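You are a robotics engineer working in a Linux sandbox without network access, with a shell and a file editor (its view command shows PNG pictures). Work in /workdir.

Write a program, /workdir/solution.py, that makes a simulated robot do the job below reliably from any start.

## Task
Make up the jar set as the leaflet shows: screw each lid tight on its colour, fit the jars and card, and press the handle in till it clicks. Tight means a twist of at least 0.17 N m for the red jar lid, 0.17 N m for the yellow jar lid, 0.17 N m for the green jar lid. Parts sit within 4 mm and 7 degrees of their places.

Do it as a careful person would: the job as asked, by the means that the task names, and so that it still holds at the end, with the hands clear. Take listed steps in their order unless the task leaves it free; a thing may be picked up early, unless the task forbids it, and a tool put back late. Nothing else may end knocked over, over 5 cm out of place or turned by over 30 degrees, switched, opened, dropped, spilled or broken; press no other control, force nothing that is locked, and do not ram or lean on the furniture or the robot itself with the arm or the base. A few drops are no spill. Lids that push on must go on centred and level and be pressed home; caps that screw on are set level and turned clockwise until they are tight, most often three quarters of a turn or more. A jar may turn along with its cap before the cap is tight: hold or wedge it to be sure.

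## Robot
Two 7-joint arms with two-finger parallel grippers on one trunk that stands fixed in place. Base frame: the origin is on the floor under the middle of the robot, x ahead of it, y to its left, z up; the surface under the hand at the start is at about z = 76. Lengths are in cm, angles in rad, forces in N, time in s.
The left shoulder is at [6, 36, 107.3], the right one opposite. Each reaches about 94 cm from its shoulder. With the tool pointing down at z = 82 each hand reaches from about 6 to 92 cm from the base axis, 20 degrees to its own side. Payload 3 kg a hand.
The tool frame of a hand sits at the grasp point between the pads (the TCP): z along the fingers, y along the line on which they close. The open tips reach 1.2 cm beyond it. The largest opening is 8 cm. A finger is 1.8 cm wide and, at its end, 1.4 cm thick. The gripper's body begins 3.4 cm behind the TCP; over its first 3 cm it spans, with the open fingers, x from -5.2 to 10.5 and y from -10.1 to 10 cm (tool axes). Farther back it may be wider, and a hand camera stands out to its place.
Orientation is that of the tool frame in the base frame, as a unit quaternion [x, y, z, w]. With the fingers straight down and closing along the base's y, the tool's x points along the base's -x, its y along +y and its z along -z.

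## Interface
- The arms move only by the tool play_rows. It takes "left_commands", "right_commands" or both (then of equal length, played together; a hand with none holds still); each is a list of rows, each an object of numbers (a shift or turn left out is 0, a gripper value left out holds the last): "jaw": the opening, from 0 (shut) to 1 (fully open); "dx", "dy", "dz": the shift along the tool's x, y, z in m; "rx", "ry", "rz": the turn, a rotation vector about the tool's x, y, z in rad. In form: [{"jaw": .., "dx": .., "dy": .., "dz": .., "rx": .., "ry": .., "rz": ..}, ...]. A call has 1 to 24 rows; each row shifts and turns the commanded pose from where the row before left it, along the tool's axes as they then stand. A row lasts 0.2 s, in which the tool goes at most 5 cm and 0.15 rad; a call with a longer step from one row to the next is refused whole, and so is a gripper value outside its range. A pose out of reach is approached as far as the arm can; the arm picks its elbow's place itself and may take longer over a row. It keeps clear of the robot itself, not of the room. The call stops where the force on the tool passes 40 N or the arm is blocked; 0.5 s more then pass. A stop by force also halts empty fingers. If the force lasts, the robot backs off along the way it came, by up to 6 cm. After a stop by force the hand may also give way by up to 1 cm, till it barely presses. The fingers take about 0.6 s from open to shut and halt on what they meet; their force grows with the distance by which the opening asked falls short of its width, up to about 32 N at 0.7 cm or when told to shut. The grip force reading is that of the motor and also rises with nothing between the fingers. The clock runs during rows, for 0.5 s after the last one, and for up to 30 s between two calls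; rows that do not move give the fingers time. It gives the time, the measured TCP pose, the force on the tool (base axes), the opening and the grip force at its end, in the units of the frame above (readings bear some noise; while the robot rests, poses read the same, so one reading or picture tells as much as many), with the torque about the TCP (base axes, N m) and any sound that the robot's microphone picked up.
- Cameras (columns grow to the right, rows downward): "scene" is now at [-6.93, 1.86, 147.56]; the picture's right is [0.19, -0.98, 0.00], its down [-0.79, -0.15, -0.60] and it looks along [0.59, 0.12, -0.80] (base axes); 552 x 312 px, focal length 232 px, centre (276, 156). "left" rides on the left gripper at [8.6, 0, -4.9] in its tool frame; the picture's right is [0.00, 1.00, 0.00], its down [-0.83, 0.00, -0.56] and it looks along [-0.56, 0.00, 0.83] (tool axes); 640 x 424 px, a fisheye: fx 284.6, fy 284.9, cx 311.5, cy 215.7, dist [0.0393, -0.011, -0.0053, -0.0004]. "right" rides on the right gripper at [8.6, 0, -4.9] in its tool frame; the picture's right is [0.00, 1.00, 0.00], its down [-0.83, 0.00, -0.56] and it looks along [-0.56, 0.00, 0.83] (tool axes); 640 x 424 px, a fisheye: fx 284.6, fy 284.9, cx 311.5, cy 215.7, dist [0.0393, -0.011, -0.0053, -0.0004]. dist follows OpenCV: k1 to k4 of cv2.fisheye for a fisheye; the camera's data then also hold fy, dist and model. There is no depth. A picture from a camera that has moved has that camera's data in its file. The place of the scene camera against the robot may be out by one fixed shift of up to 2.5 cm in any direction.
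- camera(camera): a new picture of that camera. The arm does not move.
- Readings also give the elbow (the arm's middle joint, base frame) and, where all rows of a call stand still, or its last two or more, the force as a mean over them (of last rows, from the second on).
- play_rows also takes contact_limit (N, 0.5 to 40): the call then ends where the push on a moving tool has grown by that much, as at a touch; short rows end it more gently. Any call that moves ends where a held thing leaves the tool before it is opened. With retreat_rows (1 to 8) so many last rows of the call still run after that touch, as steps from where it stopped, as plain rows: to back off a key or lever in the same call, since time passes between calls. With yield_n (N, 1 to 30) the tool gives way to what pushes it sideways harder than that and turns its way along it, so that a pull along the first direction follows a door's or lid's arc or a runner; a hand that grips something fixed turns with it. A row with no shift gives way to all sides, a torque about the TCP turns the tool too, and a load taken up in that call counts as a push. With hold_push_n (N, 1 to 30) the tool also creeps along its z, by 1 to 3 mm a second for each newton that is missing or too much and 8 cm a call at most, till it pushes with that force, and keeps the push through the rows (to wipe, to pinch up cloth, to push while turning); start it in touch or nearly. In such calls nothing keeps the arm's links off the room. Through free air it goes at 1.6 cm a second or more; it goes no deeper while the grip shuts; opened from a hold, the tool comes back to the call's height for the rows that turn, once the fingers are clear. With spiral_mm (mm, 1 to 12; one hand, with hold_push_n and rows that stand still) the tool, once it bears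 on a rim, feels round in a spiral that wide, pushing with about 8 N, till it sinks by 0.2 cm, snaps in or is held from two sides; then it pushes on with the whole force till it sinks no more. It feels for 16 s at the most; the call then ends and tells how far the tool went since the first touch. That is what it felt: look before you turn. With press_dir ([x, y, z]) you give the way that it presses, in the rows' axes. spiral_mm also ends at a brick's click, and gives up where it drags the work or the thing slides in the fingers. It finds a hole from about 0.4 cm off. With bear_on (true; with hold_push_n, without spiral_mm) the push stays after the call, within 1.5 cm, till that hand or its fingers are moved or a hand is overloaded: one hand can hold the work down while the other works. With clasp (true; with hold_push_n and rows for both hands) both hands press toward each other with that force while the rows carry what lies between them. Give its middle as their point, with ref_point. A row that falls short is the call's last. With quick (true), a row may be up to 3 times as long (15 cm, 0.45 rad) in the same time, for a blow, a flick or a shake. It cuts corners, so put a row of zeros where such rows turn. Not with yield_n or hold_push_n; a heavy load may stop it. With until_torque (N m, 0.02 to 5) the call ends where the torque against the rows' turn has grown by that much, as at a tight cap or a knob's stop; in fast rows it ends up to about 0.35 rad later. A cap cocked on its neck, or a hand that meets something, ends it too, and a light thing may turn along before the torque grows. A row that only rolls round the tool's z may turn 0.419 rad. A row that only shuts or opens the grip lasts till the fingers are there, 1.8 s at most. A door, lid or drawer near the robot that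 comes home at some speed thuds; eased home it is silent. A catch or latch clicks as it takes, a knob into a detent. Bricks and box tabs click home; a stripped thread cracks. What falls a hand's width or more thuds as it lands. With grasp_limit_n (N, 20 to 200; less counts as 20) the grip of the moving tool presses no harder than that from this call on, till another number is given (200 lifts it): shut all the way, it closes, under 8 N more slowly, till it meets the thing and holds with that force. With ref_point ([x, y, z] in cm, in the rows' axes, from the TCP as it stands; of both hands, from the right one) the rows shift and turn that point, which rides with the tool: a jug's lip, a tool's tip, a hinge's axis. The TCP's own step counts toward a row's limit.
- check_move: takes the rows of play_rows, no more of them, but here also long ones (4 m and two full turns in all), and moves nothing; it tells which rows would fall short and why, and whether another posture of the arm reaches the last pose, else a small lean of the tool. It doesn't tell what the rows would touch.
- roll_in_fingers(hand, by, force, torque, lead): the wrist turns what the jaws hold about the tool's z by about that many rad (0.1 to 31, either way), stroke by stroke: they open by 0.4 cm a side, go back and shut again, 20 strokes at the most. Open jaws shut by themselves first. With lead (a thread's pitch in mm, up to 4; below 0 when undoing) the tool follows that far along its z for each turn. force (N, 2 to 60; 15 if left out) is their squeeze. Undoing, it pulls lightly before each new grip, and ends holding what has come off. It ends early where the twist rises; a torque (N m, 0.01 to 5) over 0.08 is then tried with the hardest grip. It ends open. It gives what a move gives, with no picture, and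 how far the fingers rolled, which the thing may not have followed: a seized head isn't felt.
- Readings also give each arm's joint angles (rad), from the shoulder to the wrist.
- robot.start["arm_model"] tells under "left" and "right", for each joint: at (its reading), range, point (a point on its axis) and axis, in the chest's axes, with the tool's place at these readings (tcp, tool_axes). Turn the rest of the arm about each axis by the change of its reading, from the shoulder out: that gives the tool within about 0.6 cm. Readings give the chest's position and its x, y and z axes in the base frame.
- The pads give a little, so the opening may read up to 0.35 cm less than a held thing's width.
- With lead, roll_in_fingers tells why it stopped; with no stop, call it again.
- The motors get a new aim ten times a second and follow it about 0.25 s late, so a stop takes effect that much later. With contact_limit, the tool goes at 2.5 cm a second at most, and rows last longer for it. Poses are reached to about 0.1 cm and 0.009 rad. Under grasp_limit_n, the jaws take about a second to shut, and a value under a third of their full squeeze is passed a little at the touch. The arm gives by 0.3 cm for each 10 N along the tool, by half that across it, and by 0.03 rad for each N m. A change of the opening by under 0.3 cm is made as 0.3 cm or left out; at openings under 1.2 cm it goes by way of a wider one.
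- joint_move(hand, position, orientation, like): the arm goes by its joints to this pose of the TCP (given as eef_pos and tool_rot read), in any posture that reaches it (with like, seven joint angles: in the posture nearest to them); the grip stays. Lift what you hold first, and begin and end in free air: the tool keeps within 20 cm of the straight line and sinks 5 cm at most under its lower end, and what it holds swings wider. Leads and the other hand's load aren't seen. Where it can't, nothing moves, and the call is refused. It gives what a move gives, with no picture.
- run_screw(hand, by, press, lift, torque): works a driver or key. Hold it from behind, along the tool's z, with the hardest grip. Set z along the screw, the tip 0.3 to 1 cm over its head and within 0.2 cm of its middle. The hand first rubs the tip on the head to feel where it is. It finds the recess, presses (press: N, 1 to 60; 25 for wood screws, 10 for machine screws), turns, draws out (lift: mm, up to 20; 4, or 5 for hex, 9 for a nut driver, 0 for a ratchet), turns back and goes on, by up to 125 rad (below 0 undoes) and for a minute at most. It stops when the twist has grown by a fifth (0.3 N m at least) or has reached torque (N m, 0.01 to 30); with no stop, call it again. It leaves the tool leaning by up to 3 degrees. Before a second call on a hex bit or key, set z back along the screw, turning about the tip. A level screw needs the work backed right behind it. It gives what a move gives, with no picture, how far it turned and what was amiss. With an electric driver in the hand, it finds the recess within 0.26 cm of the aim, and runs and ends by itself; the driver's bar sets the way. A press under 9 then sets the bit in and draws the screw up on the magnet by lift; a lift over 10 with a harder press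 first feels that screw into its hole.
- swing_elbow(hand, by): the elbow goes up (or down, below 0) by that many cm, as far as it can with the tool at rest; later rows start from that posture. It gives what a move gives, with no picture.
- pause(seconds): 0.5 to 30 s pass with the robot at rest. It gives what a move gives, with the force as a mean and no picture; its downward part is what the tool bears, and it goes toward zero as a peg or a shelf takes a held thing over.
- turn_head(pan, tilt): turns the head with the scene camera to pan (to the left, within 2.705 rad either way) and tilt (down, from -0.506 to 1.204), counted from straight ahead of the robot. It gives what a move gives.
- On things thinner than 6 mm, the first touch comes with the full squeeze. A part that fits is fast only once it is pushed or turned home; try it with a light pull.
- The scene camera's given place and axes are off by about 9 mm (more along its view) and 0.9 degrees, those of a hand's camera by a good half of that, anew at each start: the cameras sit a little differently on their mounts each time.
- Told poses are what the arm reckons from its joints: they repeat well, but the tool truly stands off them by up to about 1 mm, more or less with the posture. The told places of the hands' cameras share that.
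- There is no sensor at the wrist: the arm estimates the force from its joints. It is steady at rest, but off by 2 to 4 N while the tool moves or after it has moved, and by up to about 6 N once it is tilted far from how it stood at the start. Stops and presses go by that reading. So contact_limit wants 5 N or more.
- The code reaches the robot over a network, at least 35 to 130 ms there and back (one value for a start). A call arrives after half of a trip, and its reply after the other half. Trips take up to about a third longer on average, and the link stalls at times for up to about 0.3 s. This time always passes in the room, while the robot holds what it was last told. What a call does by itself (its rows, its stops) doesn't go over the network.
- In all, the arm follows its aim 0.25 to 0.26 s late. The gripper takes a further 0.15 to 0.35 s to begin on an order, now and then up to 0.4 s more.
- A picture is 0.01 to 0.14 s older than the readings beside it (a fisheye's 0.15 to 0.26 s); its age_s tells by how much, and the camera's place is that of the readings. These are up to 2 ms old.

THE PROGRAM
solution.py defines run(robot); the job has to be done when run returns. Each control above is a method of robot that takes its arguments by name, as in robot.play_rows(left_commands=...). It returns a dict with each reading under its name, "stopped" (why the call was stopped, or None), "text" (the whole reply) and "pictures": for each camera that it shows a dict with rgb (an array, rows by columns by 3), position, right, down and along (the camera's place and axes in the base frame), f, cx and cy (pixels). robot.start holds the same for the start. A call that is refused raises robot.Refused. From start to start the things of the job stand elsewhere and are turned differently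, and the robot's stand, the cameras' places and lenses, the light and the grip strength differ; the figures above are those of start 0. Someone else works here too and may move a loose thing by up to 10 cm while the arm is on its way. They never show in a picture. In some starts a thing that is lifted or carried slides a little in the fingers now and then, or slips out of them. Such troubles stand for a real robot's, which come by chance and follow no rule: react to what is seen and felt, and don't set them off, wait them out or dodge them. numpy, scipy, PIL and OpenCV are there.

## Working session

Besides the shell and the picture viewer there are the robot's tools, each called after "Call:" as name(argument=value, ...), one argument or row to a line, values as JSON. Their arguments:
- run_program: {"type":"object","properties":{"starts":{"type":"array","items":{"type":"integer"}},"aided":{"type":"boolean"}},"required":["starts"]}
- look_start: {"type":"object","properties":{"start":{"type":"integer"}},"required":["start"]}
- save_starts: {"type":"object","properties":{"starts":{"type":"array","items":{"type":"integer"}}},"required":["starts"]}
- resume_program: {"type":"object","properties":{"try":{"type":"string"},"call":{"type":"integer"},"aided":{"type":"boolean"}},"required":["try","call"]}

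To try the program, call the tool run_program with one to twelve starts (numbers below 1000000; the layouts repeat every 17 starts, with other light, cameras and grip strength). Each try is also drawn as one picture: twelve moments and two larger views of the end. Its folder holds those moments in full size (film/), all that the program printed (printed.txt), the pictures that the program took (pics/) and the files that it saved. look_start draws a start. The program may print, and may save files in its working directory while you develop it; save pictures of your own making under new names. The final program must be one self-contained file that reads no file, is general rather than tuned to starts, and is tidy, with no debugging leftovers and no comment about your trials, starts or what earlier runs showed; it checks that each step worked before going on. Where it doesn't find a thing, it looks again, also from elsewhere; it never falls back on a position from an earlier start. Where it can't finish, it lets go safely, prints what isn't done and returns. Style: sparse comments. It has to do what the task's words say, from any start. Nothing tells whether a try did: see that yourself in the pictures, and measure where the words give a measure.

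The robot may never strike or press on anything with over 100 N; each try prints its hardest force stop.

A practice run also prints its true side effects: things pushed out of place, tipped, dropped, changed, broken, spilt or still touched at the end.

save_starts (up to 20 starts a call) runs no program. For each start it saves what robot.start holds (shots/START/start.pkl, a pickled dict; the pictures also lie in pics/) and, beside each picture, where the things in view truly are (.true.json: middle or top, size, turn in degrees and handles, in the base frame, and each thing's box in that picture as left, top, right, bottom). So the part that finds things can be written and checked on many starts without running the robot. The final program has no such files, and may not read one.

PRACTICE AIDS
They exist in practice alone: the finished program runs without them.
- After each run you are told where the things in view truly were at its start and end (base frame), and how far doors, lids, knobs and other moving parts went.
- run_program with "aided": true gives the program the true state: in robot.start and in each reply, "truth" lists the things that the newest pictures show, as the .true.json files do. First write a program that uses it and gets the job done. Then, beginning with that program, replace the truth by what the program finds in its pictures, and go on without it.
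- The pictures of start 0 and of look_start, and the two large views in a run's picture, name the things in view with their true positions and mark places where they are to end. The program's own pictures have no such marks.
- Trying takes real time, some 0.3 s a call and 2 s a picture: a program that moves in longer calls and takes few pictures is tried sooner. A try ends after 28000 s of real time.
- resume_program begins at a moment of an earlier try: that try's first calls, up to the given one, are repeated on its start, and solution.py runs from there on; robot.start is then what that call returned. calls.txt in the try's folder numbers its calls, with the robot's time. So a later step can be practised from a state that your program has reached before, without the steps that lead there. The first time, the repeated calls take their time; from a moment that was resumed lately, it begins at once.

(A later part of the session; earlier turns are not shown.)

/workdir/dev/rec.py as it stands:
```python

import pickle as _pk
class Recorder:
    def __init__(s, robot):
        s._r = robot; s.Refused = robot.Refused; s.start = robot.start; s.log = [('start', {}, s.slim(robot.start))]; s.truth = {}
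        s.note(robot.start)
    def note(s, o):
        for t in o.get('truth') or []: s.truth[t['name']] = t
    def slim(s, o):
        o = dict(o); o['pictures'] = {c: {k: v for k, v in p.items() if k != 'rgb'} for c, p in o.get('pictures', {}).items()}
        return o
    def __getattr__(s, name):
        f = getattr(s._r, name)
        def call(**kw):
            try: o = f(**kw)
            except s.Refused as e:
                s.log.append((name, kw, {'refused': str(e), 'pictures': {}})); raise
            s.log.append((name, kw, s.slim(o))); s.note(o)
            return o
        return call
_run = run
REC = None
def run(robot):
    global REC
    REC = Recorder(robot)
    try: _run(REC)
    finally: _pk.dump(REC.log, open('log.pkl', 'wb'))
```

View /workdir/tmp/a.png

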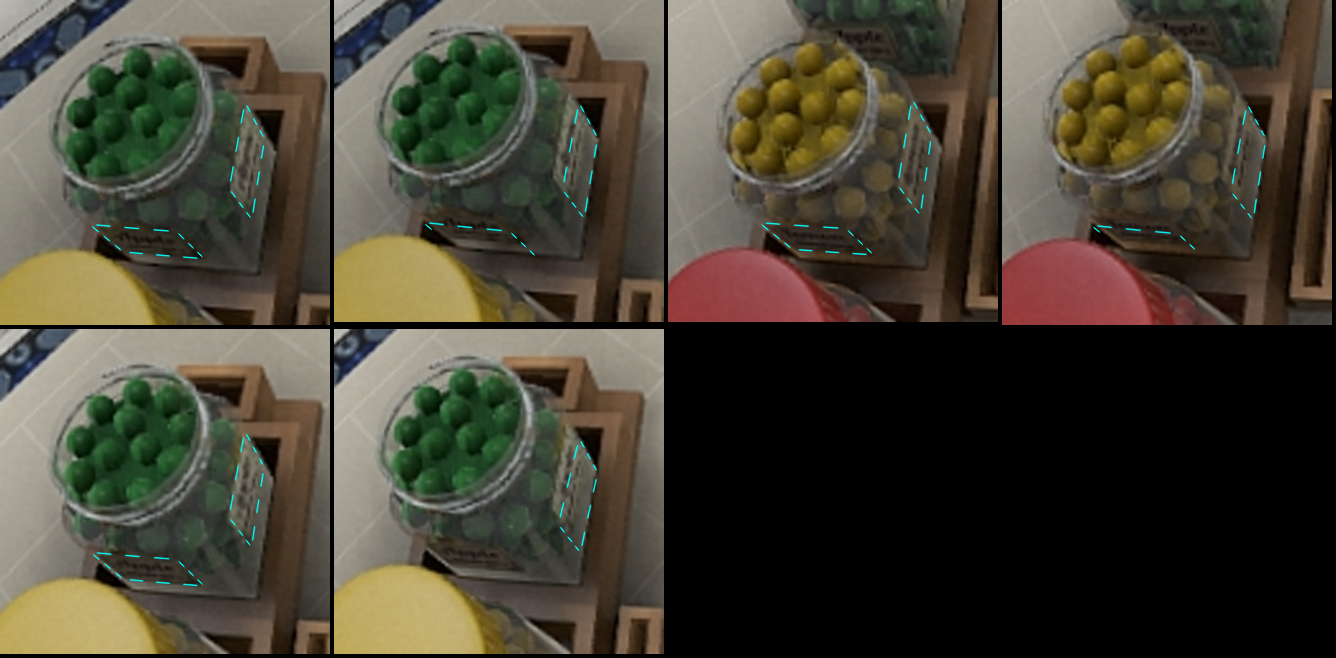

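```bash
cd /workdir; cat build.sh; wc -l src/*.py dev/*.py; cat src/a_geom.py src/b_shapes.py
```

```text
#!/bin/bash
cd /workdir
if [ "$1" = final ]; then cat src/[a-z]_*.py | grep -v '#D$' > solution.py; else cat src/[a-z]_*.py dev/dbg.py dev/rec.py > solution.py; fi
python -m py_compile solution.py && wc -l solution.py
    87 src/a_geom.py
   223 src/b_shapes.py
   370 src/c_vision.py
   119 src/d_arm.py
    54 src/e_parts.py
   321 src/f_cell.py
   274 src/g_job.py
    73 dev/cal1.py
     8 dev/calls.py
    39 dev/camlib.py
    22 dev/data.py
    34 dev/dbg.py
    18 dev/ex1.py
    21 dev/ex2.py
    37 dev/ex3.py
    26 dev/ex4.py
    38 dev/ex5.py
    21 dev/ex6.py
    52 dev/exlib.py
    44 dev/gather.py
    15 dev/lay.py
    21 dev/meas.py
    10 dev/meas2.py
     9 dev/meas3.py
    56 dev/mock.py
    11 dev/mont.py
     9 dev/old.py
    27 dev/rec.py
    20 dev/rect.py
    30 dev/resurvey.py
    19 dev/show.py
    41 dev/vis.py
  2149 total
"""Make up the jar set: jars into the carrier, lids screwed on, card fitted, handle pressed home.

Lengths are in cm and poses are 4 x 4 matrices in the base frame.
"""
import copy
import itertools
import math

import cv2
import numpy as np
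from scipy.spatial.transform import Rotation

TABLE = 76.0
BOARD_TOP = TABLE + 0.9
BOARD_HALF = np.array([14.5, 37.0])
COLOURS = ('red', 'yellow', 'green')


class Trouble(Exception):
    """A step did not work out; lost names a thing that is not where it was taken to be."""

    def __init__(self, sign, lost=None):
        super().__init__(sign)
        self.lost = lost


# ---------------------------------------------------------------- poses

def shift(x=0.0, y=0.0, z=0.0):
    pose = np.eye(4)
    pose[:3, 3] = x, y, z
    return pose


def motion(v):
    """Poses from rows of (shift, rotation vector)."""
    v = np.asarray(v, float)
    pose = np.zeros(v.shape[:-1] + (4, 4))
    pose[..., :3, :3] = Rotation.from_rotvec(v[..., 3:].reshape(-1, 3)).as_matrix().reshape(v.shape[:-1] + (3, 3))
    pose[..., :3, 3] = v[..., :3]
    pose[..., 3, 3] = 1
    return pose


def spin(axis, degrees):
    v = np.zeros(6)
    v[3 + 'xyz'.index(axis)] = math.radians(degrees)
    return motion(v)


def rotvec(pose):
    return Rotation.from_matrix(pose[..., :3, :3]).as_rotvec()


def inv(pose):
    return np.linalg.inv(pose)


def turned(pose, vectors):
    return np.asarray(vectors, float) @ np.swapaxes(pose[..., :3, :3], -1, -2)


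def moved(pose, points):
    return turned(pose, points) + (pose[..., None, :3, 3] if pose.ndim > 2 else pose[:3, 3])


def yaw_of(pose):
    return np.degrees(np.arctan2(pose[..., 1, 0] - pose[..., 0, 1], pose[..., 0, 0] + pose[..., 1, 1]))


def tilt_of(pose):
    return np.degrees(np.arccos(np.clip(pose[..., 2, 2], -1, 1)))


def wrap(degrees, period=360.0):
    return (degrees + period / 2) % period - period / 2


def flat(x, y, z, yaw=0.0):
    return shift(x, y, z) @ spin('z', yaw)


def apart(a, b):
    return np.linalg.norm(a[..., :3, 3] - b[..., :3, 3], axis=-1)


DOWN = spin('y', 180)


# ---------------------------------------------------------------- shapes

class Solid:
    """A union of boxes."""

    def __init__(self, frames=(), halves=()):
        self.frames = np.reshape(frames, (-1, 4, 4))
        self.halves = np.reshape(halves, (-1, 3))

    def at(self, pose):
        return Solid(pose @ self.frames, self.halves)

    def __add__(self, other):
        return Solid(np.concatenate([self.frames, other.frames]), np.concatenate([self.halves, other.halves]))

    def holds(self, points):
        return (np.abs(moved(inv(self.frames), points)) < self.halves[:, None]).all(-1).any(0)

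    def hides(self, eye, points, grow=-0.04):
        back = inv(self.frames)
        start = moved(back, eye[None])
        way = moved(back, points) - start
        way[np.abs(way) < 1e-9] = 1e-9
        middle, span = -start / way, (self.halves[:, None] + grow) / np.abs(way)
        enter, leave = (middle - span).max(-1), (middle + span).min(-1)
        return ((enter < leave) & (enter < 1) & (leave > 0)).any(0)

    def gap(self, poses, other):
        """Clearance to the other solid, for this one at each of the poses."""
        poses = np.reshape(poses, (-1, 4, 4))
        if not len(other.halves) or not len(self.halves):
            return np.full(len(poses), np.inf)
        rel = inv(poses[:, None] @ self.frames)[:, :, None] @ other.frames
        rot, way = rel[..., :3, :3], rel[..., :3, 3]
        size = np.abs(rot)
        mine = np.abs(way) - self.halves[:, None] - np.einsum('nabij,bj->nabi', size, other.halves)
        theirs = (np.abs(np.einsum('nabij,nabi->nabj', rot, way)) - other.halves
                  - np.einsum('nabij,ai->nabj', size, self.halves))
        return np.maximum(mine.max(-1), theirs.max(-1)).min((1, 2))


def boxes(*extents):
    ends = np.reshape(extents, (-1, 3, 2))
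    return Solid([shift(*middle) for middle in ends.mean(-1)], np.abs(ends[..., 1] - ends[..., 0]) / 2)


def walls(x, y, outer, inner, top):
    (a, b), (c, d) = np.divide(outer, 2), np.divide(inner, 2)
    return boxes((x - a, x + a, y - b, y - d, 0, top), (x - a, x + a, y + d, y + b, 0, top),
                 (x - a, x - c, y - b, y + b, 0, top), (x + c, x + a, y - b, y + b, 0, top))


def pieces(a, b, length):
    points = np.linspace(a, b, max(1, round(math.dist(a, b) / length)) + 1)
    return list(zip(points[:-1], points[1:]))


def box_edges(solid, length):
    """The creases of a union of axis-aligned boxes, cut into short pieces."""
    found = {}
    for pose, half in zip(solid.frames, solid.halves):
        for axis in range(3):
            along, u, v = np.roll(np.eye(3), -axis, 0)
            around = np.array([u + v, u - v, v - u, -u - v])
            for corner in around * half + pose[:3, 3]:
                line = corner + np.arange(0.05 - half[axis], half[axis], 0.1)[:, None] * along
                crease = sum(solid.holds(line + 0.02 * way) for way in around) % 2
                for start, end in np.flatnonzero(np.diff(crease, prepend=0, append=0)).reshape(-1, 2):
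                    if end - start > 6:
                        found.update({tuple(np.round(a + b, 1)): (a, b) for a, b in pieces(line[start], line[end - 1], length)})
    return np.array(list(found.values()))


def ring(radius, z, count):
    angle = np.linspace(0, 2 * np.pi, count + 1)
    return np.stack([radius * np.cos(angle), radius * np.sin(angle), np.full_like(angle, z)], 1)


def grid(xs, ys, zs):
    return np.array(list(itertools.product(xs, ys, zs)), float)


class Shape:
    """A kind of thing: its bulk, the edges to fit and the colours to look for.

    Each probe is (points, colour, weight, facing). An edge with a facing is only seen from that
    side; labelled edges run anticlockwise round a pale patch.
    """

    def __init__(self, bulk, edges, probes=(), solid=Solid(), facing=None, labelled=False):
        self.bulk, self.edges, self.probes, self.solid = bulk, edges, probes, solid
        self.facing = np.zeros((len(edges), 3)) if facing is None else np.array(facing)
        self.labelled = np.broadcast_to(labelled, len(edges))
        self.middle = bulk.frames[0, :3, 3]

    def bearing(self, riders):
        """This shape together with others, which are (shape, pose) pairs. The most central probes come first."""
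        load = sum((shape.bulk.at(pose) for shape, pose in riders), Solid())
        parts = [(self, np.eye(4)), *riders]
        probes = [(moved(pose, points), colour, weight * (0.6 if shape is self else 0.6 / len(riders)), None)
                  for shape, pose in sorted(parts[::-1], key=lambda part: math.hypot(*part[1][:2, 3]) > 1)
                  for points, colour, weight, facing in shape.probes if facing is None]
        return Shape(self.bulk + load, np.concatenate([moved(pose, shape.edges.reshape(-1, 3)) for shape, pose in parts]).reshape(-1, 2, 3),
                     probes, self.solid + load, np.concatenate([turned(pose, shape.facing) for shape, pose in parts]),
                     np.concatenate([shape.labelled for shape, _ in parts]))


PITCH, FLOOR, WALL_TOP = 6.55, 0.8, 3.0
SLOT_Y, SOCKET_X = -4.43, 11.0
JAR_HALF, JAR_HEIGHT = 2.55, 7.3
LID_RADIUS, LID_HEIGHT = 2.5, 1.6
CARD_HEIGHT, HANDLE_HEIGHT, GROOVE_FLOOR = 4.6, 12.8, 0.5


def carrier_shape():
    solid = boxes((-12.2, 12.2, -3.275, 3.275, 0, FLOOR)) + walls(0, SLOT_Y, (7.15, 1.35), (6.45, 0.55), 2.0)
    for x in (-PITCH, 0, PITCH):
        solid += walls(x, 0, (6.55, 6.55), (5.46, 5.46), WALL_TOP)
    for x in (-SOCKET_X, SOCKET_X):
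        solid += walls(x, 0, (2.15, 3.2), (1.3, 2.15), WALL_TOP)
    body = np.vstack([grid(np.linspace(-9.4, 9.4, 7), (-2.9, 2.9), (2.6,)),
                      grid((-11.8, 11.8), (-2.8, 0, 2.8), (0.4,)), grid((-11.7, 11.7), (-1.2, 1.2), (2.6,))])
    slot = grid((-3, -1, 1, 3), (-4.7,), (1.6,))
    beside = np.vstack([slot * (1, -1, 1), grid((-8, -5.5, 5.5, 8), (-5, 5), (1.6,)), grid((-13.5, 13.5), (-2, 2), (1,))])
    bulk = boxes((-9.83, 9.83, -3.28, 3.28, 0, WALL_TOP), (-12.2, 12.2, -3.28, 3.28, 0, FLOOR),
                 (-12.1, 12.1, -1.6, 1.6, 0, WALL_TOP), (-3.6, 3.6, -5.1, 0, 0, 2.0))
    return Shape(bulk, box_edges(solid, 2.2), [(body, 'wood', 0.8, None), (slot, 'wood', 0.2, None),
                                               (beside, 'wood', -0.3, None)], solid)


def jar_shape(colour):
    outline = np.array([(-1.32, 2.94), (1.32, 2.94), (1.32, 5.19), (-1.32, 5.19), (-1.32, 2.94)])
    outline = np.insert(outline, 1, -2.6, 1)
    label = np.array([piece for a, b in zip(outline, outline[1:]) for piece in pieces(a, b, 0.8)])
    sweets = np.vstack([grid((-1.6, 1.6), (-1.6, 1.6), (1.2, 2.0, 5.2)), ring(1.2, 6.3, 8)[1:]])
    edges, facing, probes = [], [], [(sweets, colour, 0.6, None)]
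    for quarter in range(4):
        side = spin('z', 90 * quarter)
        edges.append(moved(side, label))
        facing += [-side[:3, 1]] * len(label)
        paper = grid((-1, 0, 1), (-2.6,), (3.25, 4.05, 4.85))
        border = np.vstack([grid((-1, 0, 1), (-JAR_HALF,), (2.5, 5.55)), grid((-1.7, 1.7), (-JAR_HALF,), (3.4, 4.6))])
        probes += [(moved(side, paper), 'pale', 0.6, -side[:3, 1]), (moved(side, border), 'pale', -0.5, -side[:3, 1])]
    bulk = boxes((-JAR_HALF, JAR_HALF, -JAR_HALF, JAR_HALF, 0, JAR_HEIGHT))
    return Shape(bulk, np.concatenate(edges), probes, facing=facing, labelled=True)


def lid_shape(colour):
    edges, facing = [], []
    for z, up in ((LID_HEIGHT, 1), (0, -1)):
        rim = ring(LID_RADIUS, z, 24)
        edges += list(zip(rim, rim[1:]))
        facing += [(0, 0, 0) if up > 0 else ((a + b) * (1, 1, 0) / 5) for a, b in zip(rim, rim[1:])]
    body = np.vstack([ring(2.2, 1.35, 12)[1:], ring(2.2, 0.3, 8)[1:], ring(0.8, 0.8, 3)[1:]])
    beside = np.vstack([ring(3.2, 1.6, 12)[1:], ring(1.5, 5.5, 6)[1:]])
    return Shape(boxes((-LID_RADIUS, LID_RADIUS, -LID_RADIUS, LID_RADIUS, 0, LID_HEIGHT)), np.array(edges),
                 [(body, colour, 1.0, None), (beside, colour, -0.6, None)], facing=facing)


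def plain_shape(solid, length, probes=()):
    return Shape(solid, box_edges(solid, length), probes, solid)


def card_shape():
    probes = []
    for side, middle in ((-1, 'blue'), (1, 'pale')):
        facing = np.array([0, side, 0])
        probes += [(grid((-2.3, -1.2, 2.3), (0.1 * side,), (0.7, 3.0, 3.7)), 'pale', 0.7, facing),
                   (grid((-0.6, 0, 0.6), (0.1 * side,), (2.1, 2.5)), middle, 0.3, facing)]
    return plain_shape(boxes((-3, 3, -0.1, 0.1, 0, CARD_HEIGHT)), 0.8, probes)


def handle_shape():
    solid = boxes((-11.45, 11.45, -0.9, 0.9, 11.4, HANDLE_HEIGHT), (-11.45, -10.65, -0.9, 0.9, 0, 12), (10.65, 11.45, -0.9, 0.9, 0, 12))
    wood = np.vstack([grid(np.linspace(-11, 11, 9), (-0.5, 0.5), (12.1,)), grid((-11.05, 11.05), (-0.5, 0.5), (3, 6, 9))])
    return plain_shape(solid, 1.1, [(wood, 'wood', 1.0, None)])


def stand_shape(length, width, groove, height, content=Solid()):
    """A wooden strip with a groove along it."""
    x, y = length / 2, width / 2
    solid = boxes((-x, x, -y, y, 0, GROOVE_FLOOR), (-x, x, -y, -groove / 2, 0, height), (-x, x, groove / 2, y, 0, height))
    wood = grid(np.linspace(0.4 - x, x - 0.4, 6), (0.4 - y, y - 0.4), (0.3, height - 0.3))
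    beside = np.vstack([grid((-x - 1, x + 1), (-1, 1), (height,)), grid((-x / 2, x / 2), (-y - 1, y + 1), (height,))])
    shape = plain_shape(solid, 2.0, [(wood, 'wood', 1.0, None), (beside, 'wood', -0.5, None)])
    shape.solid += content.at(shift(z=GROOVE_FLOOR))
    return shape


BOARD = plain_shape(boxes((-14.5, 14.5, -37, 37, -0.9, 0)), 3.0)
CARD, HANDLE = card_shape(), handle_shape()
BLOCK, HOLDER = stand_shape(8, 4, 0.4, 1.7, CARD.solid), stand_shape(25, 5, 2.1, 2.1, HANDLE.solid)
CARRIER = carrier_shape()
JARS = {colour: jar_shape(colour) for colour in COLOURS}
LIDS = {colour: lid_shape(colour) for colour in COLOURS}

PALM = boxes((-2.2, 2.2, -10.3, 10.3, -12, -3.4), (-3.2, 3.2, -4, 4, -12, -7), (-5.3, 0, -1.7, 1.7, -8.5, -4.2),
             (-4.6, 4.6, -9.5, 4.6, -28, -11))
CAMERA = boxes((7, 10.9, -1.3, 1.3, -8.6, -4.6), (2, 8, -0.6, 0.6, -10, -6.6))


def fingers(width):
    parts = [(0.9, 0, 1.4, -0.6, 1.2), (1.0, 0.4, 1.95, -1.4, -0.6), (1.1, 0.8, 2.6, -3.4, -1.4)]
    return boxes(*[(-x, x, side * (width / 2 + a), side * (width / 2 + b), top, tip)
                   for x, a, b, top, tip in parts for side in (-1, 1)])


def hand(width):
    return PALM + CAMERA + fingers(width)


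def pads(width):
    """The outline of the dark finger pads, as the hand's camera sees it."""
    outline = np.array([((0.9, 0.15, 0.83), (0.9, 0.85, 0.83)), ((0.9, 0.92, 0.8), (0.9, 0.92, 0.15)),
                        ((0.9, 0.92, 0.15), (0.9, 0.92, -0.5)), ((0.8, 0.83, -0.67), (-0.8, 0.83, -0.67)),
                        ((-0.9, 0.75, -0.67), (-0.9, 0.15, -0.67))]) + (0, width / 2, 0)
    dark = np.vstack([grid((0.9,), (0.1, 0.45, 0.8), (-0.5, 0.1, 0.7)), grid((-0.7, 0.1), (0.1, 0.6), (-0.65,))])
    metal = np.vstack([grid((0.9,), (1.15,), (-0.5, -0.1, 0.3, 0.7)), grid((-0.6, 0.3), (1.2,), (-1.1,)), [(0.9, 1.6, -1.2)]])
    probes = [((points + (0, width / 2, 0)) * (1, side, 1), 'pale', weight, None)
              for points, weight in ((dark, -1), (metal, 1)) for side in (-1, 1)]
    return Shape(fingers(width), np.concatenate([outline, outline[:, ::-1] * (1, -1, 1)]), probes, labelled=True)
```

```bash
cd /workdir; cat src/c_vision.py
```

```text
# ---------------------------------------------------------------- vision

HUES = {'red': (-28, 7), 'wood': (12, 34), 'yellow': (39, 80), 'green': (105, 172), 'blue': (185, 235)}
PLANAR, STANDING = (1, 1, 0, 0, 0, 1), (1, 1, 0.3, 0, 0, 1)
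LEANING, FREE = (1, 1, 0.5, 1, 1, 0.5), (1, 1, 1, 1, 1, 1)
RANDOM = np.random.default_rng(0)


def ramp(value, low, high):
    return np.clip((value - low) / (high - low), 0, 1)


def sample(image, uv):
    table = uv.reshape(-1, 2).astype(np.float32)
    padded = np.zeros((-(-len(table) // 1024) * 1024, 2), np.float32)
    padded[:len(table)] = table
    values = cv2.remap(image, padded.reshape(-1, 1024, 2), None, cv2.INTER_LINEAR, borderMode=cv2.BORDER_REPLICATE)
    return values.reshape(len(padded), -1)[:len(table)].reshape(uv.shape[:-1] + image.shape[2:])


def camera_pose(picture):
    pose = shift(*picture['position'])
    pose[:3, :3] = Rotation.from_matrix(np.stack([picture[k] for k in ('right', 'down', 'along')], 1)).as_matrix()
    return pose


class View:
    """A picture, the place of its camera and the parts of the hand that stand in its way."""

    def __init__(self, picture, told, seat=np.eye(4), tool=None, width=0.0):
        self.rgb = cv2.GaussianBlur(picture['rgb'].astype(np.float32), (0, 0), 0.7)
        self.told, self.tool, self.width = told, tool, width
        self.focal = np.array([picture['f'], picture.get('fy', picture['f'])])
        self.centre = np.array([picture['cx'], picture['cy']])
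        self.dist = picture.get('dist')
        self.reseat(seat)

    def reseat(self, seat):
        """Set how far the camera truly sits from its told place."""
        self.pose, self.maps = self.told @ seat, {}
        self.clear = self.clear_pixels(Solid() if self.tool is None else (PALM + fingers(self.width)).at(self.tool))

    @property
    def eye(self):
        return self.pose[:3, 3]

    def radius(self, angle):
        if self.dist is None:
            return np.tan(np.minimum(angle, 1.5))
        return angle * (1 + np.minimum(angle, 1.3) ** 2 * np.polyval(self.dist[::-1], np.minimum(angle, 1.3) ** 2))

    def project(self, points, pose=None):
        local = moved(inv(self.pose if pose is None else pose), points)
        off = np.hypot(local[..., 0], local[..., 1]) + 1e-9
        return local[..., :2] * (self.radius(np.arctan2(off, local[..., 2])) / off)[..., None] * self.focal + self.centre

    def clear_pixels(self, blinds):
        height, width = self.rgb.shape[:2]
        flat_uv = (np.stack(np.meshgrid(np.arange(2, width, 4), np.arange(2, height, 4)), -1) - self.centre) / self.focal
        off = np.linalg.norm(flat_uv, axis=-1) + 1e-9
        angles = np.linspace(0, 1.3, 200)
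        angle = np.interp(off, self.radius(angles), angles)
        rays = np.dstack([flat_uv * (np.sin(angle) / off)[..., None], np.cos(angle)])
        blind = blinds.hides(self.eye, moved(self.pose, 30 * rays.reshape(-1, 3)), 0.08).reshape(off.shape)
        if self.dist is not None:
            blind |= off * self.focal[0] > 0.475 * width
        clear = cv2.resize(np.float32(~blind), (width, height), interpolation=cv2.INTER_NEAREST)
        clear[:3] = clear[-3:] = clear[:, :3] = clear[:, -3:] = 0
        return clear

    def riding(self, other):
        """This picture as if taken from the other's place, with nothing masked: for what rides on the hand."""
        view = copy.copy(self)
        view.pose, view.clear, view.maps = other.pose, np.ones_like(self.clear), {}
        return view

    def balance(self, board):
        """Take the board for white."""
        uv = self.project(moved(board, grid(np.linspace(-13, 13, 27), np.linspace(-35, 35, 50), (0,))))
        pixels = sample(self.rgb, uv)[sample(self.clear, uv) > 0.99]
        if len(pixels) < 40:
            pixels = self.rgb[self.clear > 0][::50]
        pixels = pixels[(pixels.min(1) > 0.6 * pixels.max(1)) & (pixels.max(1) >= np.percentile(pixels.max(1), 25))]
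        self.rgb *= 150 / (np.median(pixels, 0) if len(pixels) else self.rgb.mean((0, 1)))
        return self

    def colour(self, name):
        if name not in self.maps:
            hue, saturation, value = cv2.split(cv2.cvtColor(self.rgb / 150, cv2.COLOR_RGB2HSV))
            if name == 'pale':
                found = ramp(self.rgb.min(-1), 45, 110)
            else:
                low, high = HUES[name]
                found = ramp(-np.abs(wrap(hue - (low + high) / 2)), (low - high) / 2 - 3, (low - high) / 2 + 2)
                found *= ramp(saturation, 0.12, 0.26) * ramp(value, 0.08, 0.2)
            self.maps[name] = found.astype(np.float32) * self.clear
        return self.maps[name]


def likeness(shape, poses, views, others=None):
    """How well the colours in the views agree with the shape at each of the poses."""
    total = np.zeros(len(poses))
    sided = {}
    for points, colour, weight, facing in shape.probes:
        hits, seen = np.zeros(len(poses)), np.zeros(len(poses))
        placed = moved(poses, points)
        for view in views:
            uv = view.project(placed)
            count = 1.0
            if facing is not None:
                way = view.eye - placed.mean(1)
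                count = ramp(np.sum(turned(poses, facing[None])[:, 0] * way, 1) / np.linalg.norm(way, axis=1), 0.2, 0.6)
            shown = 1.0 if others is None else ~others.hides(view.eye, placed.reshape(-1, 3)).reshape(uv.shape[:2])
            hits += count * (shown * sample(view.colour(colour), uv)).mean(1)
            seen += count * (shown * sample(view.clear, uv)).mean(1)
        if facing is None:
            total += weight * hits / (seen + 0.05)
        else:
            sided[weight] = sided.get(weight, 0) + np.array([hits, seen])
    return total + sum(weight * hits / (seen + 0.1) for weight, (hits, seen) in sided.items())


def about(pose, middle, steps):
    """The pose, shifted and turned about the given point of it by each of the steps."""
    pivot = shift(*moved(pose, middle))
    return pivot @ motion(steps) @ inv(pivot) @ pose


def climb(score, spread, count=200, rounds=4):
    """A random search, narrowed round by round; gives the best step and its score."""
    best, spread = np.zeros(len(spread)), np.array(spread, float)
    for _ in range(rounds):
        steps = best + spread * RANDOM.standard_normal((count, len(spread)))
        steps[0] = best
        scores = score(steps)
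        order = np.argsort(-scores)[:count // 12]
        best, spread = steps[order[0]], 0.7 * steps[order].std(0) + 0.15 * spread
    return best, scores.max()


class Edges:
    """The contrast across the edges of a shape in one view, within reach cm of where they should lie."""

    STEPS = np.linspace(-1, 1, 41)

    def __init__(self, shape, pose, view, reach, others):
        ends = moved(pose, shape.edges)
        points = ends[:, :1] + np.linspace(0.1, 0.9, 7)[:, None] * (ends[:, 1:] - ends[:, :1])
        uv = view.project(points)
        way = view.eye - points[:, 3]
        distance = np.linalg.norm(way, axis=1)
        along = uv[:, -1] - uv[:, 0]
        length = np.linalg.norm(along, axis=1)
        facing = np.sum(turned(pose, shape.facing) * way, 1) / distance
        keep = (length > 2) & (sample(view.clear, uv).min(1) > 0.99) & ((facing > 0.25) | ~shape.facing.any(1))
        for solid, grow in ((shape.solid.at(pose), -0.04), (others, 0.1)):
            keep[keep] = ~solid.hides(view.eye, points[keep, ::3].reshape(-1, 3), grow).reshape(-1, 3).any(1)
        self.view, self.index, self.count = view, np.flatnonzero(keep), int(keep.sum())
        self.points, self.uv = points[keep, 3], uv[keep, 3]
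        self.normal = along[keep][:, ::-1] * (1, -1) / length[keep, None]
        self.scale = view.focal[0] / distance[keep]
        self.span = np.maximum(reach * self.scale, 2.5)
        self.contrast = np.zeros((self.count, len(self.STEPS)))
        if self.count:
            across = self.normal[:, None, None]
            lines = uv[keep, None] + (self.span[:, None] * self.STEPS)[..., None, None] * across
            slope = (sample(view.rgb, lines + 0.6 * across) - sample(view.rgb, lines - 0.6 * across)).mean(2)
            paler = np.maximum(slope @ (0.2, 0.3, 0.9), 0)
            self.contrast = np.where(shape.labelled[keep, None], paler, np.linalg.norm(slope, axis=-1))
        self.weight = np.minimum(np.sqrt(length[keep] / 12), 1)

    def offsets(self, uv):
        return np.sum((uv - self.uv) * self.normal, -1)


def agree(edges, slopes, spread, pull=None, search=True):
    """The step that lays most edges on contrast, and how near each edge then comes to it.

    slopes gives each edge's shift in pixels for one spread of each unknown; pull is the way back
    to where the unknowns were expected, in the same units.
    """
    contrast, span, scale, weight = (np.concatenate([getattr(e, k) for e in edges])
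                                     for k in ('contrast', 'span', 'scale', 'weight'))
    rows, last = np.arange(len(span)), len(Edges.STEPS) - 1
    pull = np.zeros(slopes.shape[1]) if pull is None else pull
    votes = contrast / (contrast.max(1, keepdims=True) + 6)
    step = np.zeros(slopes.shape[1])
    if search:
        smooth = cv2.GaussianBlur(votes ** 2, (7, 1), 1.2) * weight[:, None]
        smooth[:, [0, last]] = smooth.mean(1, keepdims=True)

        def score(steps):
            column = np.clip(np.rint((steps @ slopes.T / span + 1) * last / 2), 0, last).astype(int)
            return smooth[rows, column].sum(1) - 0.15 * np.sum((steps - pull) ** 2, 1)
        step, _ = climb(score, spread, 1200, 6)
    before, here, after = contrast[:, :-2], contrast[:, 1:-1], contrast[:, 2:]
    peaks = (here >= before) & (here > after) & (here > 2.5)
    fine = 0.5 * (before - after) / np.minimum(before - 2 * here + after, -1e-6)
    places = (Edges.STEPS[1:-1] + np.clip(fine, -0.5, 0.5) * 2 / last) * span[:, None]
    noise = 0.35 + 0.02 * scale
    for window in (3.0, 2.0, 1.5, 1.5, 1.2, 1.2):
        miss = (places - (slopes @ step)[:, None]) / noise[:, None]
        claim = peaks * votes[:, 1:-1] * np.exp(-0.5 * (miss / window) ** 2)
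        pick = claim.argmax(1)
        trust = claim[rows, pick] * weight / noise ** 2
        normal = slopes.T @ (slopes * trust[:, None]) + np.eye(len(step))
        step = np.linalg.solve(normal, slopes.T @ (trust * places[rows, pick]) + pull)
    return step, (claim[rows, pick] > 0.12) & (np.abs(miss[rows, pick]) < 1.5)


class Fit:
    """Where a thing was seen, and the share of its visible edges that bore this out."""

    def __init__(self, pose, count=0, visible=0):
        self.pose, self.count, self.visible = pose, count, visible
        self.share, self.looks = count / max(visible, 1), 0.0

    def sure(self):
        return self.count >= 8 and self.looks > 0.3 and self.share + 0.4 * self.looks > 0.7

    def merit(self):
        return self.looks * self.share * self.count / (self.count + 20)


def fit(shape, pose, views, free=PLANAR, reach=0.6, turn=6.0, others=Solid(), axes=np.eye(4)):
    """Move the pose, along and about the free ones of the axes, until its edges lie on the pictures'."""
    units = np.diag(np.multiply(free, [reach] * 3 + [math.radians(turn)] * 3))[np.nonzero(free)]
    units = turned(axes, units.reshape(-1, 3)).reshape(-1, 6)
    gone = np.zeros(len(units))
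    for narrow in (1.0, 0.4, 0.2):
        edges = [Edges(shape, pose, view, 1.6 * reach * narrow + 0.1, others) for view in views]
        if sum(e.count for e in edges) < 6:
            return Fit(pose)
        nudges = about(pose, shape.middle, 0.01 * units) @ inv(pose)
        slopes = np.concatenate([100 * e.offsets(e.view.project(moved(nudges, e.points))).T for e in edges])
        step, good = agree(edges, slopes, np.full(len(units), 0.6 * narrow), -gone, narrow > 0.3)
        pose = about(pose, shape.middle, step @ units)
        gone += step
    return Fit(pose, int(good.sum()), len(good))


def ground(board, points):
    """The height of what a small thing rests on at these places."""
    beyond = (np.abs(moved(inv(board), points)[..., :2]) - BOARD_HALF).max(-1)
    return BOARD_TOP - 0.9 * ramp(beyond, 0, 4)


def settle(shape, pose, views, others):
    """Fit a thing that stands somewhere: level on the board or the cloth if it nearly is, else as it leans."""
    seen = fit(shape, pose, views, FREE, 0.6, 8, others)
    up = seen.pose[2, :3]
    axis = np.eye(3)[np.abs(up).argmax()] * np.sign(up[np.abs(up).argmax()])
    lean = np.cross(seen.pose[:3, :3] @ axis, (0, 0, 1))
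    if np.linalg.norm(lean) > 0.1:
        return seen
    level = about(seen.pose, shape.middle, np.append(np.zeros(3), lean))
    foot = moved(level, shape.middle)[2] - np.abs(axis) @ shape.bulk.halves[0]
    floor = min((TABLE, BOARD_TOP), key=lambda z: abs(z - foot))
    if abs(floor - foot) > 0.45:
        return seen
    resting = fit(shape, shift(z=floor - foot) @ level, views, STANDING, 0.25, 3, others)
    return resting if resting.count >= 0.85 * seen.count else seen


def find(shape, views, spots, attitudes, others):
    """The best match for the shape, resting in one of the attitudes near one of the spots, or None."""
    points, colour = shape.probes[0][:2]
    core = spots + (0, 0, np.median(moved(attitudes[0], points)[:, 2]))
    uvs = [view.project(core) for view in views]
    votes = sum(sample(view.colour(colour), uv) for view, uv in zip(views, uvs))
    votes /= sum(sample(view.clear, uv) for view, uv in zip(views, uvs)) + 0.3
    spots = spots[np.argsort(-votes)[:min(np.sum(votes > 0.25), 9000 // len(attitudes), 400)]]
    poses = (motion(np.hstack([spots, np.zeros_like(spots)]))[:, None] @ attitudes).reshape(-1, 4, 4)
    if not len(poses):
        return None
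    scores, best = likeness(shape, poses, views), None
    for _ in range(4):
        pose = poses[scores.argmax()]
        if scores.max() < 0.2 or best and scores.max() < 0.6 * best.looks:
            break
        turn = np.abs(rotvec(inv(pose) @ poses)).max(1)
        scores[(apart(poses, pose) < 3) & (turn < 0.5)] = 0
        step, _ = climb(lambda steps: likeness(shape, about(pose, shape.middle, steps), views)
                        - 0.3 * np.sum(steps[:, 3:5] ** 2, 1), (0.5, 0.5, 0.15, 0.06, 0.06, 0.08))
        seen = settle(shape, about(pose, shape.middle, step), views, others)
        seen.looks = likeness(shape, seen.pose[None], views)[0]
        if seen.sure() and (not best or seen.merit() > best.merit()):
            best = seen
    return best


def attitudes(period, step, pose=np.eye(4)):
    return np.array([spin('z', yaw) @ pose for yaw in np.arange(0, period, step)])


def rough_board(views):
    """The board is the patch that lacks the blue of the cloth round it."""
    inside = grid(np.linspace(-13, 13, 6), np.linspace(-35, 35, 12), (0,))
    outside = np.vstack([grid(np.linspace(-13, 13, 9), (-39, 39), (-0.9,)), grid((-16.5,), np.linspace(-35, 35, 18), (-0.9,)),
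                         grid((15.7,), np.linspace(-35, 35, 8), (-0.9,))])
    blues = [cv2.GaussianBlur((v.rgb[..., 2] - v.rgb[..., 0]) / (v.rgb.sum(-1) + 30), (0, 0), 1.5) for v in views]

    def score(poses):
        total = 0
        for points, sign in ((outside, 1), (inside, -1)):
            uvs = [view.project(moved(poses, points)) for view in views]
            seen = [sample(view.clear, uv) for view, uv in zip(views, uvs)]
            blue = sum(s * np.clip(sample(b, uv), -0.1, 0.2) for s, b, uv in zip(seen, blues, uvs))
            total += sign * (blue / (sum(seen) + 0.1)).mean(1)
        return total
    places = grid(np.arange(35, 95, 1.5), np.arange(-35, 50, 1.5), (BOARD_TOP,))
    poses = motion(np.hstack([places, np.zeros_like(places)]))
    pose = poses[score(poses).argmax()]
    step, _ = climb(lambda steps: score(about(pose, np.zeros(3), steps)), (1, 1, 0, 0, 0, 0.04))
    return about(pose, np.zeros(3), step)


def seat_by_pads(views):
    """A first guess at the camera's seat on its mount, from where the finger pads appear."""
    first = views[0]
    shape, riding = pads(first.width), [view.riding(first) for view in views]
    held = inv(first.pose) @ first.tool
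    step, _ = climb(lambda steps: likeness(shape, first.pose @ motion(steps) @ held, riding), (0.5, 0.5, 1.2, 0, 0, 0), 1500, 5)
    seen = fit(shape, first.pose @ motion(step) @ held, riding, (1, 1, 1, 0, 0, 0), 0.25)
    seat = inv(first.told) @ first.tool @ inv(seen.pose) @ first.pose
    for view in views:
        view.reseat(seat)


def calibrate(groups, things):
    """Refine the seat of each group's camera on the finger pads and on things, which are (shape, pose) pairs.

    Each view may be a little off on its own, as the arm's reckoning is.
    """
    seat_units = np.array([0.35, 0.35, 0.7, 0.007, 0.007, 0.007])
    sway_units = np.array([0.07] * 3 + [0.0012] * 3)
    place_units = np.array([1.0, 1.0, 0.03, 0.001, 0.001, 0.03])
    views = [(g, view) for g, group in enumerate(groups) for view in group]
    guess = np.zeros((len(groups) + len(views) + len(things), 6))
    seats, sways, places = np.split(guess, [len(groups), len(groups) + len(views)])
    for g, view in views:
        seat = inv(view.told) @ view.pose
        seats[g] = np.append(seat[:3, 3], rotvec(seat)) / seat_units
    for reach in (0.9, 0.5, 0.3, 0.2):
        placed = [(shape, about(pose, shape.middle, place * place_units)) for (shape, pose), place in zip(things, places)]
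        edges, slopes = [], []
        for v, (g, view) in enumerate(views):
            view.pose = view.told @ motion(seats[g] * seat_units)
            seen = [Edges(pads(view.width), view.tool, view.riding(view), 0.15, Solid())]
            seen[0].weight *= 4
            view.pose = view.pose @ motion(sways[v] * sway_units)
            for shape, pose in placed:
                others = sum((s.bulk.at(p) for s, p in placed if s not in (shape, BOARD)), Solid())
                seen.append(Edges(shape, pose, view, reach, others))
            for t, e in enumerate(seen, -1):
                slope = np.zeros((e.count,) + guess.shape)
                slope[:, g] = 100 * e.offsets(view.project(e.points, e.view.pose @ motion(0.01 * np.diag(seat_units)))).T
                if t >= 0:
                    shape, pose = placed[t]
                    nudges = about(pose, shape.middle, 0.01 * np.diag(place_units)) @ inv(pose)
                    slope[:, len(groups) + v] = slope[:, g] * sway_units / seat_units
                    slope[:, t - len(things)] = 100 * e.offsets(view.project(moved(nudges, e.points))).T
                slopes.append(slope.reshape(e.count, guess.size))
            edges += seen
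        guess += agree(edges, np.concatenate(slopes), None, -guess.ravel(), False)[0].reshape(-1, 6)
    for g, view in views:
        view.reseat(motion(seats[g] * seat_units))
    return motion(seats * seat_units)
```

```bash
cd /workdir; cat src/d_arm.py src/e_parts.py
```

```text
# ---------------------------------------------------------------- arms

OPEN = 8.0


class Link:
    """The robot, its latest readings and the sounds that it has reported."""

    def __init__(self, robot):
        self.robot, self.reading, self.heard = robot, robot.start, ''

    def call(self, control, **arguments):
        try:
            reply = getattr(self.robot, control)(**arguments)
        except self.robot.Refused as refusal:
            raise Trouble(f'{control} was refused: {refusal}') from None
        if 'left_eef_pos' in reply:
            self.reading = reply
        self.heard += ''.join(line for line in reply['text'].splitlines() if line.startswith('heard'))
        return reply


def rows_through(start, poses):
    steps = inv(np.array([start, *poses[:-1]])) @ np.array(poses)
    return [dict(zip(('dx', 'dy', 'dz', 'rx', 'ry', 'rz'), map(float, (*step[:3, 3] / 100, *rotvec(step))))) for step in steps]


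class Arm:
    """An arm with its gripper and camera. Its aim is the pose that the rows so far have asked for."""

    def __init__(self, link, name):
        self.link, self.name = link, name
        self.side = 1 if name == 'left' else -1
        self.shoulder = np.add(link.reading['chest position'], (6, 36 * self.side, 0))
        self.home = flat(36, 46 * self.side, 108) @ DOWN
        self.aim = self.pose
        self.mount, self.seat = inv(self.pose) @ camera_pose(link.reading['pictures'][name]), np.eye(4)
        self.load, self.held, self.grip = None, None, None

    @property
    def pose(self):
        pose = shift(*self.link.reading[f'{self.name}_eef_pos'])
        pose[:3, :3] = Rotation.from_quat(self.link.reading[f'{self.name}_tool_rot']).as_matrix()
        return pose

    @property
    def width(self):
        return self.link.reading[f'{self.name}_grip_width']

    @property
    def torque(self):
        """The twist against a clockwise turn, in N m."""
        return self.link.reading[f'{self.name}_ft_torque'][2]

    def easy_heading(self, poses):
        """The heading of the hand with the wrist in the middle of its range."""
        way = poses[..., :2, 3] - 21 * poses[..., :2, 2] - self.shoulder[:2]
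        return np.degrees(np.arctan2(way[..., 1], way[..., 0])) - 45 * self.side

    def twist(self, poses):
        return wrap(yaw_of(poses @ DOWN) - self.easy_heading(poses))

    def strain(self, poses):
        """How awkward the poses are for this arm; infinite where it can't take them."""
        way = poses[..., :3, 3] - 21 * poses[..., :3, 2] - self.shoulder
        axial = np.sum(way * poses[..., :3, 2], -1)
        radial = np.sqrt(np.maximum(np.sum(way ** 2, -1) - axial ** 2, 0))
        spare, twist = 71.7 - np.hypot(axial, radial - 8.8), np.abs(self.twist(poses))
        cost = 3 * ramp(-spare, -6, -1) ** 2 + 3 * ramp(twist, 110, 155) ** 2 + twist / 300 + ramp(-spare, -40, 0)
        return np.where((spare > 0.7) & (twist < 160), cost, np.inf)

    def within_reach(self, pose):
        way = pose[:2, 3] - self.shoulder[:2]
        return shift(*way * (np.clip(np.linalg.norm(way), 32, 75) / np.linalg.norm(way) - 1)) @ pose

    def line(self, start, end, step=3.5, turn=0.13):
        """Poses along a straight line, turning the way that the wrist can."""
        ends = np.array([start, end])
        headings = self.easy_heading(ends) + self.twist(ends)
        leans = [rotvec(spin('z', -heading) @ pose @ DOWN) for heading, pose in zip(headings, ends)]
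        a, b = np.column_stack([ends[:, :3, 3], headings, leans])
        angle = abs(math.radians(b[3] - a[3])) + np.linalg.norm(b[4:] - a[4:])
        count = math.ceil(max(apart(start, end) / step, angle / turn, 1))
        return [flat(*v[:4]) @ motion([0, 0, 0, *v[4:]]) @ DOWN for v in np.linspace(a, b, count + 1)[1:]]

    def path(self, goals, *pace):
        return [pose for a, b in zip([self.aim, *goals], goals) for pose in self.line(a, b, *pace)]

    def can_pass(self, goals):
        rows = rows_through(self.aim, self.path(goals, 100, 1.4))[:24]
        return 'every row is in reach' in self.link.call('check_move', **{f'{self.name}_commands': rows})

    def go(self, *goals, step=3.5, turn=0.13, opening=None, **options):
        """Move through the goals; gives the reason if the move was stopped."""
        poses = self.path(goals, step, turn)
        rows = rows_through(self.aim, poses)
        if opening is not None:
            rows[0]['jaw'] = opening / OPEN
        for first in range(0, len(rows), 24):
            stopped = self.link.call('play_rows', **{f'{self.name}_commands': rows[first:first + 24]}, **options)['stopped']
            if stopped:
                self.aim = self.pose
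                return stopped
        self.aim = poses[-1]
        return None

    def jaws(self, opening):
        self.link.call('play_rows', **{f'{self.name}_commands': [{'jaw': min(opening / OPEN, 1.0)}]})

    def rest(self):
        """Let the arm come to rest in free air, and count further moves from where it truly is."""
        self.link.call('pause', seconds=0.5)
        self.aim = self.pose

    def look(self, board):
        picture = self.link.call('camera', camera=self.name)['pictures'][self.name]
        return View(picture, self.pose @ self.mount, self.seat, self.pose, self.width).balance(board)


# ---------------------------------------------------------------- parts

class Grip:
    """A way to hold a part: the tool's pose in the part's frame, and the opening before and while holding.

    free tells along and about which of the tool's axes the hand's camera can see the part shift.
    """

    def __init__(self, point, width, opening, heading=0, lean=0, cost=0.0, free=(0.3, 0, 1, 0, 0.5, 0)):
        self.pose = flat(*point, heading) @ DOWN @ spin('y', lean)
        self.width, self.opening, self.free = width, opening, free
        self.cost = cost + abs(lean) / 10


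class Part:
    """A thing on the table: how it may rest, the turns that leave it the same, its grips and its seat in the carrier."""

    def __init__(self, shape, attitudes, turns=attitudes(1, 1), grips=(), seat=None, standoff=7.0):
        self.shape, self.attitudes, self.turns = shape, attitudes, turns
        self.grips, self.seat, self.standoff = grips, seat, standoff


LYING = shift(z=JAR_HALF) @ spin('x', 90) @ shift(z=-JAR_HEIGHT / 2)
JAR_GRIPS = [Grip((0, 0, 5), 5.05, 7.4, lean=lean) for lean in (0, -15, 15, -30, 30, -45, 45, 55)]
NECK_GRIPS = [Grip((0, 0, 7.15), 4.3, 6.4, heading, lean, 4, (0.3, 0, 1, 0, 0.5, 1))
              for heading in range(0, 90, 15) for lean in (0, -15)]
CARD_GRIPS = [Grip((x, 0, 4.7), 0.2, 2.4, heading, lean, abs(x) / 2, None)
              for x in (0, -1.6, 1.6) for heading in (0, 180) for lean in (0, -12, 12, 24)]
HANDLE_GRIPS = [Grip((0, 0, 12.2), 1.75, 4.6, lean=lean, free=(0, 0, 1, 0, 0.5, 0)) for lean in (0, -10, 12)]
WALL_GRIPS = [Grip((x, 0, 2.4), 1.05, 3.5, heading) for x in (-PITCH / 2, PITCH / 2) for heading in (-90, 90)]
LID_ON, LID_TIGHT, THREAD = 6.6, 6.05, 0.4

PARTS = {
    'carrier': Part(CARRIER, attitudes(360, 10), grips=WALL_GRIPS),
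    'holder': Part(HOLDER, attitudes(180, 10)),
    'block': Part(BLOCK, attitudes(180, 15)),
    'card': Part(CARD, None, grips=CARD_GRIPS, seat=shift(0, SLOT_Y, FLOOR), standoff=6),
    'handle': Part(HANDLE, None, attitudes(360, 180), HANDLE_GRIPS, shift(z=FLOOR), 6),
}
for index, colour in enumerate(COLOURS):
    pocket = shift((index - 1) * PITCH, 0, FLOOR)
    PARTS[f'{colour} jar'] = Part(JARS[colour], np.concatenate([attitudes(90, 10), attitudes(360, 15, LYING)]),
                                  attitudes(360, 90), JAR_GRIPS + NECK_GRIPS, pocket)
    PARTS[f'{colour} lid'] = Part(LIDS[colour], attitudes(1, 1), attitudes(360, 15), [Grip((0, 0, 1.6), 4.95, 7.2)],
                                  pocket @ shift(z=LID_TIGHT), 8)
WOODEN = ('carrier', 'holder', 'block')
STANDS = {'card': 'block', 'handle': 'holder'}

# In the board's frame: what it rests on, the gifts and the leaflet behind it, and the space that loose things may fill.
FLOORS = BOARD.bulk + boxes((-30, 40, -60, 70, -5, -0.9))
BACKDROP = boxes((16.2, 37, 19, 41, -1, 12.8)) + boxes((0, 8, -31, 22, 0, 30)).at(shift(16.3, 0, -0.9) @ spin('y', 24))
CLUTTER = boxes((-25, 17, -50, 60, 0, JAR_HEIGHT))
```

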